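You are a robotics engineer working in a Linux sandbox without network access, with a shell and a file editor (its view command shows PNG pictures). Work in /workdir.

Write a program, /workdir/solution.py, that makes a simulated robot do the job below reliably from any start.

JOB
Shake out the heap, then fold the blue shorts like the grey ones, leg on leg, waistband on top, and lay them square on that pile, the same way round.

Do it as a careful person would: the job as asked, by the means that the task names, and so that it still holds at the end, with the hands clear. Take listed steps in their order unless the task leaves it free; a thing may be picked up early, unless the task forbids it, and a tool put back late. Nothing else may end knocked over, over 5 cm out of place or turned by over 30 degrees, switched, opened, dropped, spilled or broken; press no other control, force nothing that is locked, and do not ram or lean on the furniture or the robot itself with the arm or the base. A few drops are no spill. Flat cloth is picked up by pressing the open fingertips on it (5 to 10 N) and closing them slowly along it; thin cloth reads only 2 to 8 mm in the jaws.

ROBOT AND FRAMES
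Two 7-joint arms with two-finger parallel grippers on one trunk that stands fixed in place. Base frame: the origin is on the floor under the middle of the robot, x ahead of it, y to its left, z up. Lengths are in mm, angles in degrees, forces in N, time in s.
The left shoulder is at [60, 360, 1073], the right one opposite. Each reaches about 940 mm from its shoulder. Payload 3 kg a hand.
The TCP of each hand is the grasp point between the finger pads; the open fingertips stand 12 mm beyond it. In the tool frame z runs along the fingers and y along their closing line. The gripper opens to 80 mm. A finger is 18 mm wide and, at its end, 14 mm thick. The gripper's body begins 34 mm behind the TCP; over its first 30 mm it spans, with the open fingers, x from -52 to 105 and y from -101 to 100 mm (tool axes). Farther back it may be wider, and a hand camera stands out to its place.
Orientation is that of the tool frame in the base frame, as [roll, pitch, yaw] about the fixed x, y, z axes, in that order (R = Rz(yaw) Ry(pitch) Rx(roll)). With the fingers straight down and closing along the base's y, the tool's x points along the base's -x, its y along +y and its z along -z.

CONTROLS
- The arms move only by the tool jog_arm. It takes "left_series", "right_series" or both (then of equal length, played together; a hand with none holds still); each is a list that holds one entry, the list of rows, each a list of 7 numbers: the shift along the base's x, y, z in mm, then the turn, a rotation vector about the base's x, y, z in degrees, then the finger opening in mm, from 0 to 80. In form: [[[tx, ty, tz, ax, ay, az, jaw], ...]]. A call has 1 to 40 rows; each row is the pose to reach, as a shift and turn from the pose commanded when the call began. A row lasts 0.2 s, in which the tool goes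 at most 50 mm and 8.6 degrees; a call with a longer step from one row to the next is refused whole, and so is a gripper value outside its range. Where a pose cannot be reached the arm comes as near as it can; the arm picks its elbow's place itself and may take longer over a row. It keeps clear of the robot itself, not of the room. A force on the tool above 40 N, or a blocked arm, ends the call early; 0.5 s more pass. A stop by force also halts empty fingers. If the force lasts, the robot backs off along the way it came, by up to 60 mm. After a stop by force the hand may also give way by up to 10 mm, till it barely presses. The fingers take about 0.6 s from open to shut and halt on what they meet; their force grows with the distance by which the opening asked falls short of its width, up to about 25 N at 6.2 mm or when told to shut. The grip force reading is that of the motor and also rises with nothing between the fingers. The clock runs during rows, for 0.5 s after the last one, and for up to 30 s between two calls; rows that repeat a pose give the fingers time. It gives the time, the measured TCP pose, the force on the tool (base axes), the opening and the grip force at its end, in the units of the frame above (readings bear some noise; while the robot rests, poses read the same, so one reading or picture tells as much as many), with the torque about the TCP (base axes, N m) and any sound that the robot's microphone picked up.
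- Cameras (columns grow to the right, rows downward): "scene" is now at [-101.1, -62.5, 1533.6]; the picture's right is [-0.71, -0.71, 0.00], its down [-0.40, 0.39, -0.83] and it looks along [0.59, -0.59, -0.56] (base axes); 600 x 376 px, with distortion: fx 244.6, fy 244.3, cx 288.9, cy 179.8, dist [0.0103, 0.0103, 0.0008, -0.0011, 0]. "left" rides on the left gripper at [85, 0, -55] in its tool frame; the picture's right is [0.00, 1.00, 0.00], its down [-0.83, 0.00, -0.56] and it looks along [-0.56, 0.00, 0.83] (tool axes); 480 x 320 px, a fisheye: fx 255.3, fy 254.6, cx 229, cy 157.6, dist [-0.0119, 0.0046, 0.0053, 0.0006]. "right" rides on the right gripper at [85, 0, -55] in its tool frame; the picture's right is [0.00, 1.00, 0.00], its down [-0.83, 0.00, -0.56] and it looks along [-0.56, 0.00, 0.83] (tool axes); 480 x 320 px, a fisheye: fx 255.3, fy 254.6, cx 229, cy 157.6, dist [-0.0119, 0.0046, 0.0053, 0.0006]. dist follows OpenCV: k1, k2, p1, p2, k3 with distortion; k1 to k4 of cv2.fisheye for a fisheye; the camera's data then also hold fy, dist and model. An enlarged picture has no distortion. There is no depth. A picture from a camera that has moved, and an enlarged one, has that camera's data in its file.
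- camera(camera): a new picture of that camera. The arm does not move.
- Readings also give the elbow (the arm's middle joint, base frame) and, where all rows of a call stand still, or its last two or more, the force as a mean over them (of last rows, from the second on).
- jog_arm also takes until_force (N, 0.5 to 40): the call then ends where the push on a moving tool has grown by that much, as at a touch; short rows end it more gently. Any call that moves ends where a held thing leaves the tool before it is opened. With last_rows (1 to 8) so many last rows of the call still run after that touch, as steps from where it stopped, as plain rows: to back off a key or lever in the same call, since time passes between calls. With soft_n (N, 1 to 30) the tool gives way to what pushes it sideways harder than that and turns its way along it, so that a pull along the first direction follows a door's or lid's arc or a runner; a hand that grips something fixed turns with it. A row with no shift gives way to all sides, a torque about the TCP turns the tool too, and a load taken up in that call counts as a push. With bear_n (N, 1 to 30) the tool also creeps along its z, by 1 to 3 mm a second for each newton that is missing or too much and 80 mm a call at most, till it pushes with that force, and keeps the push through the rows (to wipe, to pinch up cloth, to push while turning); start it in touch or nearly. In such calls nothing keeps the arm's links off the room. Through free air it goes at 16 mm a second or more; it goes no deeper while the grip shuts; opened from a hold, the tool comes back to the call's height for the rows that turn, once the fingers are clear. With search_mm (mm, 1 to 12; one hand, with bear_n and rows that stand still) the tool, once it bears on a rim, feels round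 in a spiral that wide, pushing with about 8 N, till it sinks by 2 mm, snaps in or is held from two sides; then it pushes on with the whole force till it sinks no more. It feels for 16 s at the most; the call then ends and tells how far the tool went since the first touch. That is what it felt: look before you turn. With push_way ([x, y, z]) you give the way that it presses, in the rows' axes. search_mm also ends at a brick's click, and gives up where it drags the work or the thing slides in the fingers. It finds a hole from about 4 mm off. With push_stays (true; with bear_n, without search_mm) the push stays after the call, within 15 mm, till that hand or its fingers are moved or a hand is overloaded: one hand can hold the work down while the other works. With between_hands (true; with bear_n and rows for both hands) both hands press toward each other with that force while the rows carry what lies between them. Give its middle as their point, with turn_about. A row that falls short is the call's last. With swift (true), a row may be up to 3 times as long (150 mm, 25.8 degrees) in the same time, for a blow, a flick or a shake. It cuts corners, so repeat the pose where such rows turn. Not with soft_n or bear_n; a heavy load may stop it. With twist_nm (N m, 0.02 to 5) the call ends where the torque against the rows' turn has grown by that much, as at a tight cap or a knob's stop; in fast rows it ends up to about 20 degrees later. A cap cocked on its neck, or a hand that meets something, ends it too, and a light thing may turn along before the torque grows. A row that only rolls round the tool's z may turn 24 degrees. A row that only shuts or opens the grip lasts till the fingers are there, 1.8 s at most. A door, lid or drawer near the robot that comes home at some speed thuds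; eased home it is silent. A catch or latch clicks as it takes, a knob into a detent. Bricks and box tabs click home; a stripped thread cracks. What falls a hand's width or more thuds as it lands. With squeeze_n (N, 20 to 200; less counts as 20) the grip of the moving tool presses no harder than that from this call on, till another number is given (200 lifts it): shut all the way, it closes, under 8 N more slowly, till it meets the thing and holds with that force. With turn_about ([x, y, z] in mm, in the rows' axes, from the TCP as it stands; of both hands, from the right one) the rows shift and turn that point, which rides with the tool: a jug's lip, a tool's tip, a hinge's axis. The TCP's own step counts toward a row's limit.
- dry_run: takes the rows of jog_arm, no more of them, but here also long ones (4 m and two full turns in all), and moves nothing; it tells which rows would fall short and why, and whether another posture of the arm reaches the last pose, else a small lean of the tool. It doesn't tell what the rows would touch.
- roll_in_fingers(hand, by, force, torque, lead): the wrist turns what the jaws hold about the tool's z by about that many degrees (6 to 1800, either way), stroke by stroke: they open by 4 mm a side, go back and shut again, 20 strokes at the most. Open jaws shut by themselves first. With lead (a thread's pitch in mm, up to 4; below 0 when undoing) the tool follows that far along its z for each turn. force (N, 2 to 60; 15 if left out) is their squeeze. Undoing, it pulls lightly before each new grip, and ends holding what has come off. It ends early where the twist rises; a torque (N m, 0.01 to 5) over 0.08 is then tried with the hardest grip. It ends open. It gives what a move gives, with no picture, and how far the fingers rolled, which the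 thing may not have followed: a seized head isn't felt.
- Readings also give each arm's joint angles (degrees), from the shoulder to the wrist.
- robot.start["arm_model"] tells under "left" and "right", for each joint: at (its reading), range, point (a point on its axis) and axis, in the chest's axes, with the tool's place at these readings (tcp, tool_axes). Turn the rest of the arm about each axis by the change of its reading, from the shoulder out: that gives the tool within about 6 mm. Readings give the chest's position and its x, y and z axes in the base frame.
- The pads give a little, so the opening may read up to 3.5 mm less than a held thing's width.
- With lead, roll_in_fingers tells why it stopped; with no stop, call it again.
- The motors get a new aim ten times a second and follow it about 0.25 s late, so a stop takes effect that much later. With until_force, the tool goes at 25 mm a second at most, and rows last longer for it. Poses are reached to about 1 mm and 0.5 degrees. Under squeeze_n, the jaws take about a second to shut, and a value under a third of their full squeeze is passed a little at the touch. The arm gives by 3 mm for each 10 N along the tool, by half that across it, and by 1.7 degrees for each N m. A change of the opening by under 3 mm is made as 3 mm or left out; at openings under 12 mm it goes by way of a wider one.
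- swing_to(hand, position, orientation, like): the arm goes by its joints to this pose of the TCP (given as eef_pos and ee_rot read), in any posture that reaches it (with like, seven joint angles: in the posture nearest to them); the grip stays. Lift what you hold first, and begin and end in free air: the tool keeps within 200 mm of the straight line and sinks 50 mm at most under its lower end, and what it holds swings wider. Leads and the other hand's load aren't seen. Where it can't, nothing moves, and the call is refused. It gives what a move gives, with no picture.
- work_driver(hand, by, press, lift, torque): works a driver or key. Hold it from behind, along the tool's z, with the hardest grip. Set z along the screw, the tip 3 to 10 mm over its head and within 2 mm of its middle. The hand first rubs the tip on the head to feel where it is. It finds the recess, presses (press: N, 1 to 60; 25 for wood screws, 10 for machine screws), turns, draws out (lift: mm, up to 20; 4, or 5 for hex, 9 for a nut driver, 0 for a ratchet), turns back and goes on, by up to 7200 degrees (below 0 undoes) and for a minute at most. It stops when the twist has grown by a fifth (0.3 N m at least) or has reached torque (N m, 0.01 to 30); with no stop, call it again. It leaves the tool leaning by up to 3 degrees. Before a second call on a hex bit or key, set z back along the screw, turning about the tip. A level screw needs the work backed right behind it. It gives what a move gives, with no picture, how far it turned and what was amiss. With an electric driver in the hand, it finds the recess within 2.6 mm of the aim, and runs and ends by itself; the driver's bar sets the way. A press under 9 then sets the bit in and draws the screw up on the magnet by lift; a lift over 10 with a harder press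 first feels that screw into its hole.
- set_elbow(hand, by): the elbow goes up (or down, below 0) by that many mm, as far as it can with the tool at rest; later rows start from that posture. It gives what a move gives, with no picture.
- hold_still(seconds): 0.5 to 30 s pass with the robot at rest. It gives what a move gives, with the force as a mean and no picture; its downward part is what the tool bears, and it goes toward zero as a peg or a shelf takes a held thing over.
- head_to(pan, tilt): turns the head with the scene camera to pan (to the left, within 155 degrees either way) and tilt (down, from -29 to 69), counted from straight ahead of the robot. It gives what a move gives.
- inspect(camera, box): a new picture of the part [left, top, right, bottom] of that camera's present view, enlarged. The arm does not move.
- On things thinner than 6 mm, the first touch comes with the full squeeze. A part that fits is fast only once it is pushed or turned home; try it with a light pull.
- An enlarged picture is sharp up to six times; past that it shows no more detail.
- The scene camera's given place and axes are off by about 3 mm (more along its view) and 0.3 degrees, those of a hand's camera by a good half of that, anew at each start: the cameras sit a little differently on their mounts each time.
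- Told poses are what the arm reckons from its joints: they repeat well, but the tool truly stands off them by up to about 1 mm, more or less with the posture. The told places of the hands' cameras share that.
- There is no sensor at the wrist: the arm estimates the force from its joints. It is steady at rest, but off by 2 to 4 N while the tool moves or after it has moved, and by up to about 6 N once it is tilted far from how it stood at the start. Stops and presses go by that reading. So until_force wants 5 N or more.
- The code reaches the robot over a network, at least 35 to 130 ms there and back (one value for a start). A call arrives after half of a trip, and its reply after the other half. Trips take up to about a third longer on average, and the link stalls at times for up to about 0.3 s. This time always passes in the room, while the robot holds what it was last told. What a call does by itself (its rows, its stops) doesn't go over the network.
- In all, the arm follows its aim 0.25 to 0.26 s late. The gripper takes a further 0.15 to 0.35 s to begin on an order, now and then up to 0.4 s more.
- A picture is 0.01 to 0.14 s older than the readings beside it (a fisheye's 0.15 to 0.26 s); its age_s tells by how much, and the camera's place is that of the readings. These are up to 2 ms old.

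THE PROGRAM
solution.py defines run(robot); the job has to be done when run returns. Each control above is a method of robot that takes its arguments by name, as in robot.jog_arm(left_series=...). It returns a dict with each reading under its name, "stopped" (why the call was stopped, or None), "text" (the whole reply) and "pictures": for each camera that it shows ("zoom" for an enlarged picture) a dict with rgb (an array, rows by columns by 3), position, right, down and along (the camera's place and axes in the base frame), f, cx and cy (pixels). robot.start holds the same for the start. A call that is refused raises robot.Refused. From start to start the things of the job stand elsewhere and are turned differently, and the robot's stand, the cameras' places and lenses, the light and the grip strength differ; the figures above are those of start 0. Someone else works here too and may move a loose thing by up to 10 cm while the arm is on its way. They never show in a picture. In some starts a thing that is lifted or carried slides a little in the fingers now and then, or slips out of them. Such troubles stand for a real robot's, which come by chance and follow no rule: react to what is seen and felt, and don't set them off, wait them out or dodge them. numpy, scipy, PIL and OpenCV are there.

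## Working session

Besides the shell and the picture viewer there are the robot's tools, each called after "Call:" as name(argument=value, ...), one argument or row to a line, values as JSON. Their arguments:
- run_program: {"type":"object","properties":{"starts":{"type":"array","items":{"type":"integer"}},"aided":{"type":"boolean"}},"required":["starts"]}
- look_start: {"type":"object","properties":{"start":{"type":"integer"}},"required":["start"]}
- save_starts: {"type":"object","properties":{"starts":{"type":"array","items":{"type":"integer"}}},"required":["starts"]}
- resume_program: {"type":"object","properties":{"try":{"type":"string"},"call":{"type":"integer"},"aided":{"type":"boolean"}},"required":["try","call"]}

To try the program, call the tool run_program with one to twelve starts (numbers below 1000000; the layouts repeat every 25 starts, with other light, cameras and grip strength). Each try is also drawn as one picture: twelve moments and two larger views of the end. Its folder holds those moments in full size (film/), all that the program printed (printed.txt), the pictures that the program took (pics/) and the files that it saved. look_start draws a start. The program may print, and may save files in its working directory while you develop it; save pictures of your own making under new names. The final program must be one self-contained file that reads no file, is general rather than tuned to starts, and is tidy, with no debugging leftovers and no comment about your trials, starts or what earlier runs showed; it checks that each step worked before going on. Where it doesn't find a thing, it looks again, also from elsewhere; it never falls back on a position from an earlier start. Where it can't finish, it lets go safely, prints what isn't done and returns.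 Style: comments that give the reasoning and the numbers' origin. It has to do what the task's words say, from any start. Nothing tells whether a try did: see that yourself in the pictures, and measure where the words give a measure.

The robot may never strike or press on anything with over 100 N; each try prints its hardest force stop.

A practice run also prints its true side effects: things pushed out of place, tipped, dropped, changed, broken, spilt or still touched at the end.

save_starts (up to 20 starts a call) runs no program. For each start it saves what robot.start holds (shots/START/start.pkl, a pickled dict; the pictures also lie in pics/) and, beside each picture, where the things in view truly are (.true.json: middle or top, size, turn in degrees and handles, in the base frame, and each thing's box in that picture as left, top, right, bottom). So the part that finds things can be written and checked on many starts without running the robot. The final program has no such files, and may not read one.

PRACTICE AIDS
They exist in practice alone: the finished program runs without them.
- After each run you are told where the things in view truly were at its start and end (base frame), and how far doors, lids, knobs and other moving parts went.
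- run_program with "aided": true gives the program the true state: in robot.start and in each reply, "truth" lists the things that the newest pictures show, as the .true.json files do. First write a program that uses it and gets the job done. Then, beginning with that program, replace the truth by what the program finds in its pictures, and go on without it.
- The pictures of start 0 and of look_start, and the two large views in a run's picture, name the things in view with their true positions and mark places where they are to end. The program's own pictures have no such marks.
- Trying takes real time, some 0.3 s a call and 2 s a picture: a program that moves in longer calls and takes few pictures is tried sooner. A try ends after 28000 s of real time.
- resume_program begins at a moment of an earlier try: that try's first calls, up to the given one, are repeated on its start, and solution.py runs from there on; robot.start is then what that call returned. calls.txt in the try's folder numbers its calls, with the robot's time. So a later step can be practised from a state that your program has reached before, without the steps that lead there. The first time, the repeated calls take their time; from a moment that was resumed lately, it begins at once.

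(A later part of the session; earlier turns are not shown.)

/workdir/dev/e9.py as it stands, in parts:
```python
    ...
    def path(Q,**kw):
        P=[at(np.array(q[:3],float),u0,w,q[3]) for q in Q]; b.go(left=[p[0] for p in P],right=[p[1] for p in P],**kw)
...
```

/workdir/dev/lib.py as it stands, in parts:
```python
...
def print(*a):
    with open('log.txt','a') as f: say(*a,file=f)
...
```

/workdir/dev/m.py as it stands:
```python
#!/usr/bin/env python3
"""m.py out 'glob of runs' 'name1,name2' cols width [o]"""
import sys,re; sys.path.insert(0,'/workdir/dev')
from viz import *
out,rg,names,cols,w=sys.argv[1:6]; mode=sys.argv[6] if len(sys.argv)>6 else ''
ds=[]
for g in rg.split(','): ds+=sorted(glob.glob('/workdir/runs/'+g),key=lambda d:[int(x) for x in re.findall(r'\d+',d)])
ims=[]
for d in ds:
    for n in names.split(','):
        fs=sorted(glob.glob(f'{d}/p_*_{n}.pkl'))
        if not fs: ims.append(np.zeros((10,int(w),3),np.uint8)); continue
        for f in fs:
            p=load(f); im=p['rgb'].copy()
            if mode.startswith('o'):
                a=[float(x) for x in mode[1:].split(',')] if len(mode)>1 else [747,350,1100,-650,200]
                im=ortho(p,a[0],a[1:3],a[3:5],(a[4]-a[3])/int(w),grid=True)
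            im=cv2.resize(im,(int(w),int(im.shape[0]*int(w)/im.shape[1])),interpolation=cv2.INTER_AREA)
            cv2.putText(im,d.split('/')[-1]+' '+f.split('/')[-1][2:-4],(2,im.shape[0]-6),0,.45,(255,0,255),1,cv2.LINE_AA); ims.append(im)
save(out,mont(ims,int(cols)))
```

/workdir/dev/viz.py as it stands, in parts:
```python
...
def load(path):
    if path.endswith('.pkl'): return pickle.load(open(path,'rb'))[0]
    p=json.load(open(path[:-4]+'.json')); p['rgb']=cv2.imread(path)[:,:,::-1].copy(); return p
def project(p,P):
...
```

View /workdir/v1.png

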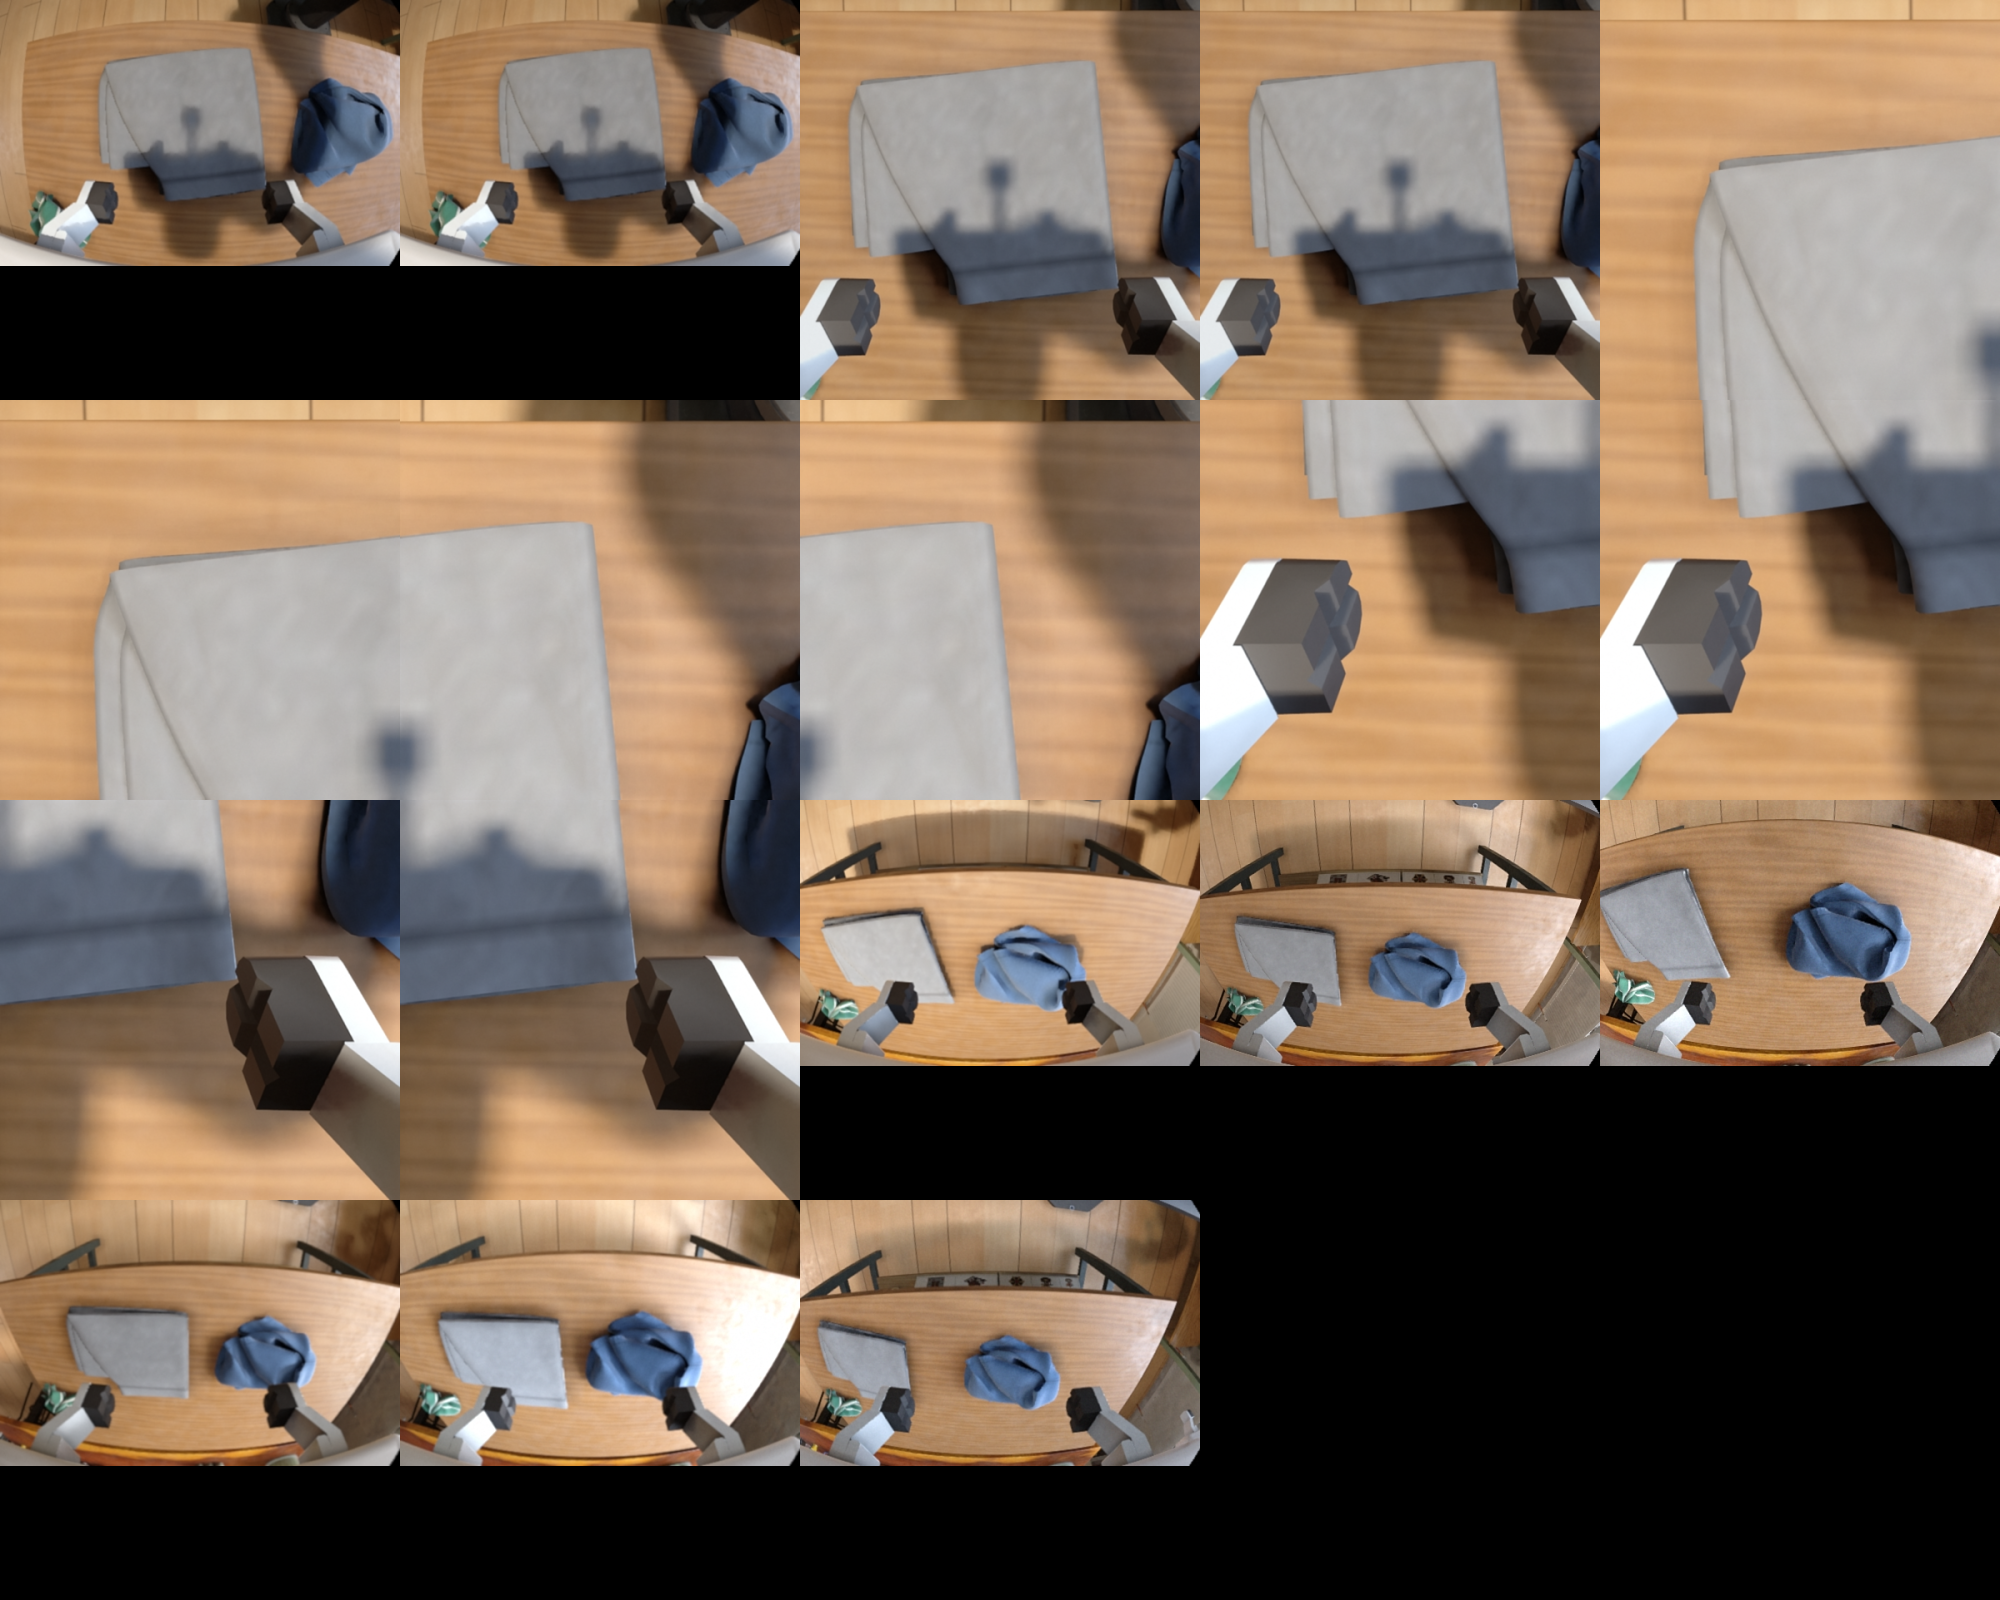

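```bash
cd /workdir && for d in runs/012_start* runs/016_start*; do echo $d $(grep -E "^  (hang|depth|span)" $d/log.txt | awk '{printf "%s ", $1 ":" int($NF)}') $(grep PINCH $d/log.txt | head -5 | awk '{printf "%s ", $6}') $(grep "  tip " $d/log.txt | sed -n 3p | awk '{print $0}' | sed 's/\.[0-9]\{6,\}\]/]/' | cut -c1-60); done; python3 dev/m.py v1.png '016_start[0-9]*' diag,tip2,hem 9 220
```

```text
runs/012_start0 hang:426 hang:684 span:547 depth:420 span:615 span:341 w6.5 w6.1 w6.5 w3.9 w9.4 tip [ 533.53651853 -267] [-0.9986036 0.05282853]
runs/012_start1 hang:429 hang:687 span:552 depth:489 span:607 span:333 w5.0 w5.0 w4.7 w4.0 w4.3 tip [ 527.51220765 -290] [-0.99382164 0.11098896]
runs/012_start10 hang:432 hang:687 span:561 depth:516 span:669 span:344 span:151 w4.5 w3.8 w4.2 w3.8 w3.8 tip [ 549.48987781 -299] [-0.9960657 0.08861783]
runs/012_start11 hang:423 hang:651 span:573 depth:438 span:652 span:302 span:178 w4.3 w4.7 w4.4 w6.3 w6.3 tip [ 555.13422842 -248] [-0.97870247 0.20528389]
runs/012_start2 hang:426 hang:633 span:588 depth:414 span:643 span:349 span:177 w4.9 w3.4 w3.6 w4.7 w4.9 tip [ 559.44667423 -278] [-0.99786697 0.06528026]
runs/012_start3 hang:432 hang:615 span:580 depth:486 span:692 span:335 span:148 w7.2 w5.2 w7.0 w6.4 w3.5 tip [ 492.85755814 -359] [-0.97077291 0.2399999 ]
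runs/012_start4 hang:426 hang:675 span:564 depth:408 span:664 span:343 span:180 w8.2 w4.4 w7.7 w8.7 w3.6 tip [ 551.57226256 -315] [-0.99936109 0.03574088]
runs/012_start5 hang:423 hang:672 span:546 depth:468 span:568 span:276 span:180 w6.6 w5.3 w7.0 w4.6 w4.6 tip [ 559.31555418 -269] [-0.99108371 0.13324071]
runs/012_start6 hang:432 hang:690 span:595 depth:510 span:633 span:341 w4.4 w4.4 w5.0 w2.9 w4.3 tip [ 527.57078848 -318] [-0.9999744 -0.00715589]
runs/012_start7 hang:420 hang:672 span:584 depth:486 span:602 span:343 w3.7 w5.5 w5.5 w4.1 w5.2 tip [ 541.43171751 -304] [-0.99060203 0.13677577]
runs/012_start8 hang:426 hang:708 span:572 depth:495 span:572 span:344 span:163 w4.2 w4.2 w6.5 w1.9 w5.0 tip [ 551.42042976 -278] [-0.9919896 0.12631954]
runs/012_start9 hang:417 hang:630 span:573 depth:492 span:644 span:343 span:163 w7.0 w6.7 w4.2 w4.2 w6.4 tip [ 537.65631493 -319] [-0.99958593 -0.02877442]
runs/016_start0 hang:426 hang:627 span:576 depth:207 span:658 span:349 w6.3 w4.6 w3.6 w3.0 w6.1 tip [ 573.59321982 -305] [-0.99911341 0.04209986]
runs/016_start1 hang:438 hang:684 span:538 depth:486 span:579 span:348 w4.7 w4.7 w5.4 w3.6 w3.6 tip [ 535.448228 -268] [-0.99126245 0.13190432]
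runs/016_start10 hang:435 hang:723 span:537 depth:504 span:616 span:240 w4.5 w7.3 w4.2 w0.0 w3.8 tip [ 521.58551489 -295] [-0.9984206 0.05618108]
runs/016_start11 hang:426 hang:690 span:592 depth:411 span:665 span:356 w4.3 w2.8 w5.0 w10.4 w4.0 tip [ 567.22014816 -276] [-0.99649823 0.08361381]
runs/016_start2 hang:429 hang:636 span:569 depth:528 span:662 span:380 w4.7 w3.4 w6.0 w0.0 w2.9 tip [ 493.52265473 -366] [-0.99564303 -0.09324674]
runs/016_start3 hang:429 hang:624 span:566 depth:489 span:587 span:343 w6.1 w6.1 w6.4 w4.3 w4.9 tip [ 535.71022951 -294] [-0.99983775 0.01801306]
runs/016_start4 hang:426 hang:675 span:587 depth:450 span:661 span:347 w6.8 w4.2 w4.1 w3.1 w4.2 tip [ 551.32064848 -294] [-0.99100776 0.13380443]
runs/016_start5 hang:426 hang:651 span:577 depth:531 span:710 span:198 w6.2 w4.0 w0.0 w0.0 w0.0 tip [ 491.26514076 -380] [-0.9892723 -0.14608327]
runs/016_start6 hang:435 hang:690 span:558 depth:498 span:645 span:354 w4.6 w7.1 w6.1 w9.7 w6.1 tip [ 533.41175054 -270] [-0.99294061 0.11861258]
runs/016_start7 hang:417 hang:657 span:591 depth:408 span:658 span:350 w4.8 w3.0 w4.4 w3.0 w3.3 tip [ 533.499261 -270] [-0.99330377 0.11553187]
runs/016_start8 hang:414 hang:678 span:598 depth:471 span:578 span:342 w2.5 w6.1 w4.2 w5.0 w3.8 tip [ 589.18748469 -242] [-0.98499939 0.17255784]
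runs/016_start9 hang:420 hang:627 span:559 depth:495 span:593 span:345 w6.4 w8.3 w7.4 w3.8 w2.9 tip [ 539.57843516 -291.5234656 ] [-0.99960799 0]
```

View /workdir/v1.png

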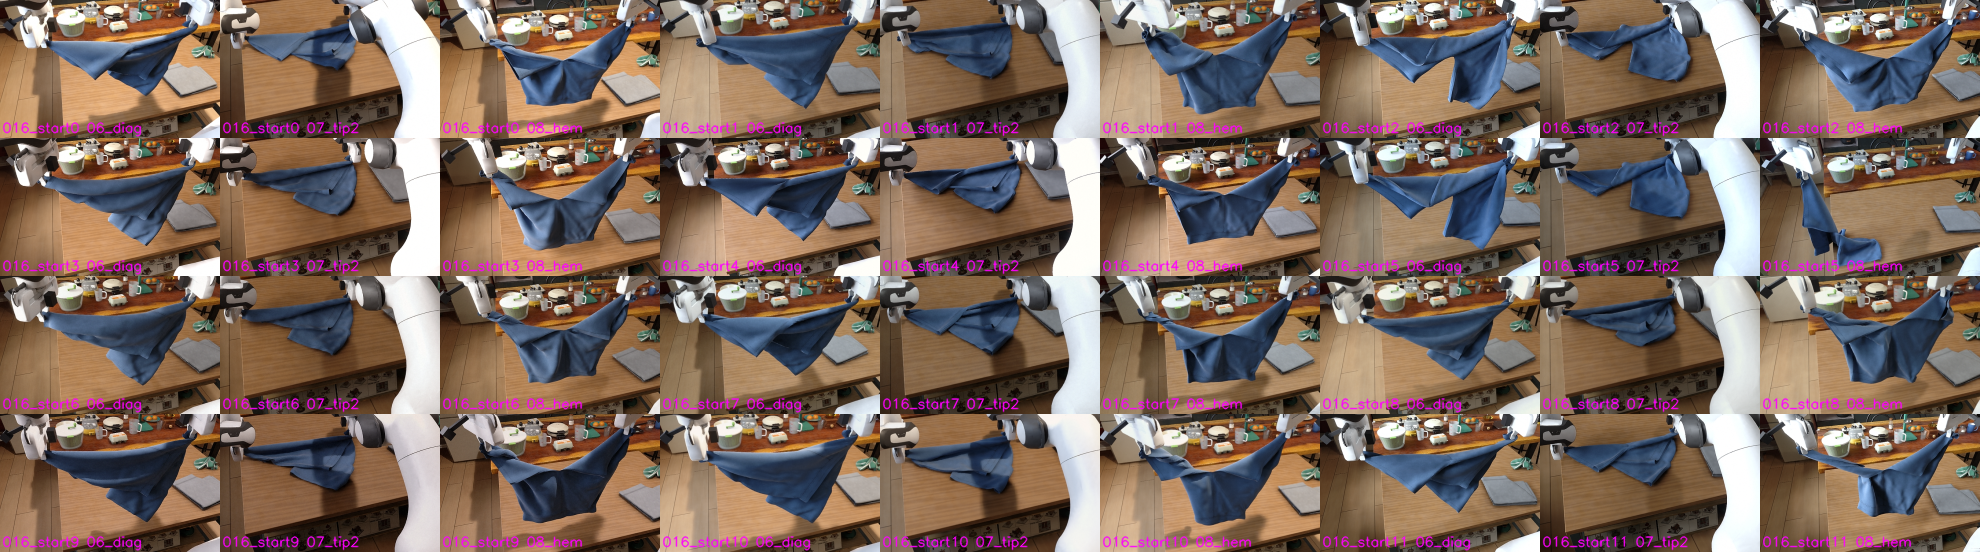

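```bash
cd /workdir && cat > /tmp/c.py <<'E'
import sys; sys.path.insert(0,'/workdir/dev')
from viz import *
from scipy import ndimage as ndi
def lr(im):
    im=cv2.GaussianBlur(im.astype(np.float32),(0,0),1)+3; return np.log(im[...,2]/im[...,0])
ims=[]
for name in('diag','hem','wh','strip'):
  print(name)
  for f in sorted(glob.glob(f'runs/01[26]*/p_*_{name}.pkl')):
    p,t,s=pickle.load(open(f,'rb')); l,r=np.array(s['left_eef_pos']),np.array(s['right_eef_pos']); m=(l+r)/2
    if min(s['left_width'],s['right_width'])<1: continue
    Z,Y=np.meshgrid(np.arange(0,600,3.),np.arange(420,-420,-3.),indexing='ij')
    uv=project(p,np.stack([Z*0+m[0],m[1]+Y,m[2]-Z],-1)).astype(np.float32); im=cv2.remap(p['rgb'],uv[...,0],uv[...,1],cv2.INTER_LINEAR)
    k=ndi.binary_opening(lr(im)>.25); lab,n=ndi.label(k); k=lab==1+np.argmax(np.bincount(lab.ravel())[1:])
    d=Z[k].max(); low=k&(Z>d-100); oc=[x for x in t if 'blue' in x['name']]; 
    print(f[5:16],'span',int(l[1]-r[1]),'d',d,'true',oc and int(m[2]-np.array(oc[0]['own_corners'])[:,2].min()),'area',k.sum()*9//1000,'off',int(Y[low].mean()),'cen',int(Y[k].mean()),'w',int(np.ptp(Y[low])),'lowarea',low.sum()*9//1000,'notch',int(Z[k&(abs(Y)<10)].min()))
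E
python3 /tmp/c.py
```

```text
diag
012_start0/ span 539 d 423.0 true 353 area 112 off -103 cen -29 w 168 lowarea 9 notch 42
012_start1/ span 542 d 492.0 true 392 area 137 off -146 cen -70 w 162 lowarea 9 notch 30
012_start10 span 551 d 516.0 true 350 area 130 off -170 cen -70 w 126 lowarea 7 notch 90
012_start11 span 563 d 438.0 true 329 area 108 off -92 cen -30 w 135 lowarea 7 notch 63
012_start2/ span 578 d 417.0 true 346 area 111 off -103 cen -37 w 150 lowarea 8 notch 42
012_start3/ span 571 d 486.0 true 424 area 156 off -187 cen -96 w 219 lowarea 12 notch 30
012_start4/ span 554 d 411.0 true 331 area 117 off -153 cen -54 w 159 lowarea 8 notch 39
012_start5/ span 537 d 471.0 true 393 area 126 off -131 cen -68 w 162 lowarea 9 notch 36
012_start6/ span 586 d 513.0 true 406 area 133 off -155 cen -91 w 153 lowarea 8 notch 51
012_start7/ span 575 d 486.0 true 401 area 144 off -142 cen -60 w 174 lowarea 9 notch 30
012_start8/ span 563 d 495.0 true 402 area 142 off -125 cen -66 w 165 lowarea 9 notch 33
012_start9/ span 563 d 495.0 true 389 area 121 off -168 cen -77 w 144 lowarea 8 notch 48
016_start0/ span 566 d 393.0 true 351 area 96 off -133 cen -40 w 162 lowarea 9 notch 57
016_start1/ span 529 d 489.0 true 372 area 131 off -133 cen -56 w 141 lowarea 7 notch 24
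016_start10 span 528 d 507.0 true 365 area 144 off -170 cen -69 w 159 lowarea 8 notch 45
016_start11 span 583 d 411.0 true 334 area 104 off -92 cen -22 w 129 lowarea 7 notch 42
016_start2/ span 560 d 549.0 true 406 area 169 off -238 cen -115 w 180 lowarea 9 notch 27
016_start3/ span 557 d 492.0 true 387 area 125 off -142 cen -62 w 156 lowarea 8 notch 48
016_start4/ span 577 d 453.0 true 343 area 127 off -131 cen -58 w 147 lowarea 7 notch 39
016_start5/ span 567 d 591.0 true 396 area 174 off -259 cen -116 w 114 lowarea 6 notch 27
016_start6/ span 548 d 498.0 true 391 area 132 off -128 cen -59 w 156 lowarea 9 notch 42
016_start7/ span 582 d 411.0 true 366 area 121 off -98 cen -36 w 177 lowarea 10 notch 45
016_start8/ span 588 d 474.0 true 376 area 122 off -125 cen -55 w 144 lowarea 8 notch 36
016_start9/ span 550 d 495.0 true 390 area 133 off -145 cen -60 w 147 lowarea 8 notch 33
hem
012_start0/ span 527 d 474.0 true 429 area 127 off -12 cen -8 w 300 lowarea 18 notch 135
012_start1/ span 598 d 435.0 true 353 area 144 off -90 cen -18 w 294 lowarea 11 notch 51
012_start10 span 580 d 426.0 true 433 area 134 off 11 cen -12 w 360 lowarea 30 notch 147
012_start11 span 642 d 438.0 true 380 area 133 off -105 cen -44 w 255 lowarea 9 notch 69
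012_start2/ span 554 d 462.0 true 424 area 135 off -45 cen -50 w 360 lowarea 19 notch 135
012_start3/ span 682 d 423.0 true 378 area 140 off 5 cen 1 w 285 lowarea 15 notch 78
012_start4/ span 576 d 420.0 true 426 area 133 off -7 cen -23 w 363 lowarea 30 notch 138
012_start5/ span 558 d 447.0 true 373 area 132 off -109 cen -55 w 189 lowarea 11 notch 63
012_start6/ span 543 d 462.0 true 415 area 150 off -41 cen -38 w 366 lowarea 26 notch 138
012_start7/ span 594 d 423.0 true 362 area 150 off -18 cen -22 w 339 lowarea 21 notch 48
012_start8/ span 483 d 435.0 true 408 area 132 off -26 cen -29 w 306 lowarea 24 notch 129
012_start9/ span 635 d 414.0 true 374 area 147 off -18 cen -14 w 360 lowarea 21 notch 60
016_start0/ span 571 d 432.0 true 421 area 132 off -5 cen -19 w 360 lowarea 28 notch 147
016_start1/ span 490 d 462.0 true 409 area 152 off -27 cen -14 w 354 lowarea 24 notch 114
016_start10 span 530 d 444.0 true 433 area 126 off 0 cen -12 w 273 lowarea 23 notch 120
016_start11 span 577 d 450.0 true 415 area 121 off -69 cen -65 w 291 lowarea 16 notch 126
016_start2/ span 574 d 462.0 true 422 area 177 off -22 cen -20 w 387 lowarea 32 notch 135
016_start3/ span 499 d 423.0 true 429 area 117 off -12 cen -25 w 336 lowarea 23 notch 147
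016_start4/ span 572 d 414.0 true 418 area 141 off -8 cen -25 w 369 lowarea 30 notch 126
016_start6/ span 558 d 432.0 true 403 area 139 off -18 cen -23 w 357 lowarea 25 notch 120
016_start7/ span 568 d 483.0 true 429 area 150 off -55 cen -39 w 375 lowarea 18 notch 141
016_start8/ span 490 d 459.0 true 403 area 138 off -66 cen -51 w 345 lowarea 14 notch 90
016_start9/ span 504 d 399.0 true 414 area 121 off 8 cen -8 w 354 lowarea 25 notch 129
wh
012_start0/ span 336 d 543.0 true 461 area 202 off 27 cen -5 w 525 lowarea 16 notch 0
012_start1/ span 327 d 558.0 true 453 area 210 off -55 cen -31 w 498 lowarea 17 notch 0
012_start10 span 339 d 537.0 true 465 area 196 off 16 cen -9 w 483 lowarea 13 notch 0
012_start11 span 295 d 582.0 true 467 area 191 off -99 cen -6 w 480 lowarea 11 notch 12
012_start2/ span 342 d 558.0 true 457 area 196 off -74 cen -34 w 489 lowarea 10 notch 0
012_start3/ span 330 d 519.0 true 451 area 168 off -72 cen -15 w 477 lowarea 15 notch 9
012_start4/ span 338 d 576.0 true 473 area 200 off 106 cen -18 w 495 lowarea 8 notch 0
012_start5/ span 270 d 597.0 true 455 area 189 off 20 cen -17 w 435 lowarea 13 notch 0
012_start6/ span 335 d 537.0 true 470 area 195 off -37 cen -17 w 495 lowarea 14 notch 0
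012_start7/ span 338 d 525.0 true 452 area 206 off -56 cen -21 w 507 lowarea 21 notch 0
012_start8/ span 339 d 507.0 true 483 area 192 off -49 cen -10 w 495 lowarea 23 notch 0
012_start9/ span 338 d 540.0 true 456 area 181 off -23 cen -6 w 504 lowarea 13 notch 0
016_start0/ span 344 d 540.0 true 462 area 189 off -59 cen -2 w 489 lowarea 18 notch 3
016_start1/ span 342 d 546.0 true 458 area 211 off -29 cen -20 w 504 lowarea 17 notch 0
016_start11 span 351 d 519.0 true 475 area 179 off -38 cen -14 w 459 lowarea 13 notch 0
016_start3/ span 337 d 510.0 true 457 area 190 off -30 cen -14 w 486 lowarea 16 notch 0
016_start4/ span 342 d 555.0 true 475 area 204 off -31 cen -30 w 501 lowarea 10 notch 0
016_start6/ span 349 d 561.0 true 476 area 216 off -42 cen -20 w 513 lowarea 11 notch 0
016_start7/ span 344 d 564.0 true 463 area 211 off 8 cen -16 w 510 lowarea 11 notch 0
016_start8/ span 336 d 585.0 true 454 area 192 off 69 cen -8 w 333 lowarea 6 notch 0
016_start9/ span 339 d 531.0 true 462 area 196 off 14 cen 5 w 468 lowarea 16 notch 0
stripTraceback (most recent call last):
  File "/tmp/c.py", line 16, in <module>
    print(f[5:16],'span',int(l[1]-r[1]),'d',d,'true',oc and int(m[2]-np.array(oc[0]['own_corners'])[:,2].min()),'area',k.sum()*9//1000,'off',int(Y[low].mean()),'cen',int(Y[k].mean()),'w',int(np.ptp(Y[low])),'lowarea',low.sum()*9//1000,'notch',int(Z[k&(abs(Y)<10)].min()))
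                                                                                                                                                                                                                                                       ~~~~~~~~~~~~~~~~~~~~^^
    return umr_minimum(a, axis, None, out, keepdims, initial, where)
ValueError: zero-size array to reduction operation minimum which has no identity
```

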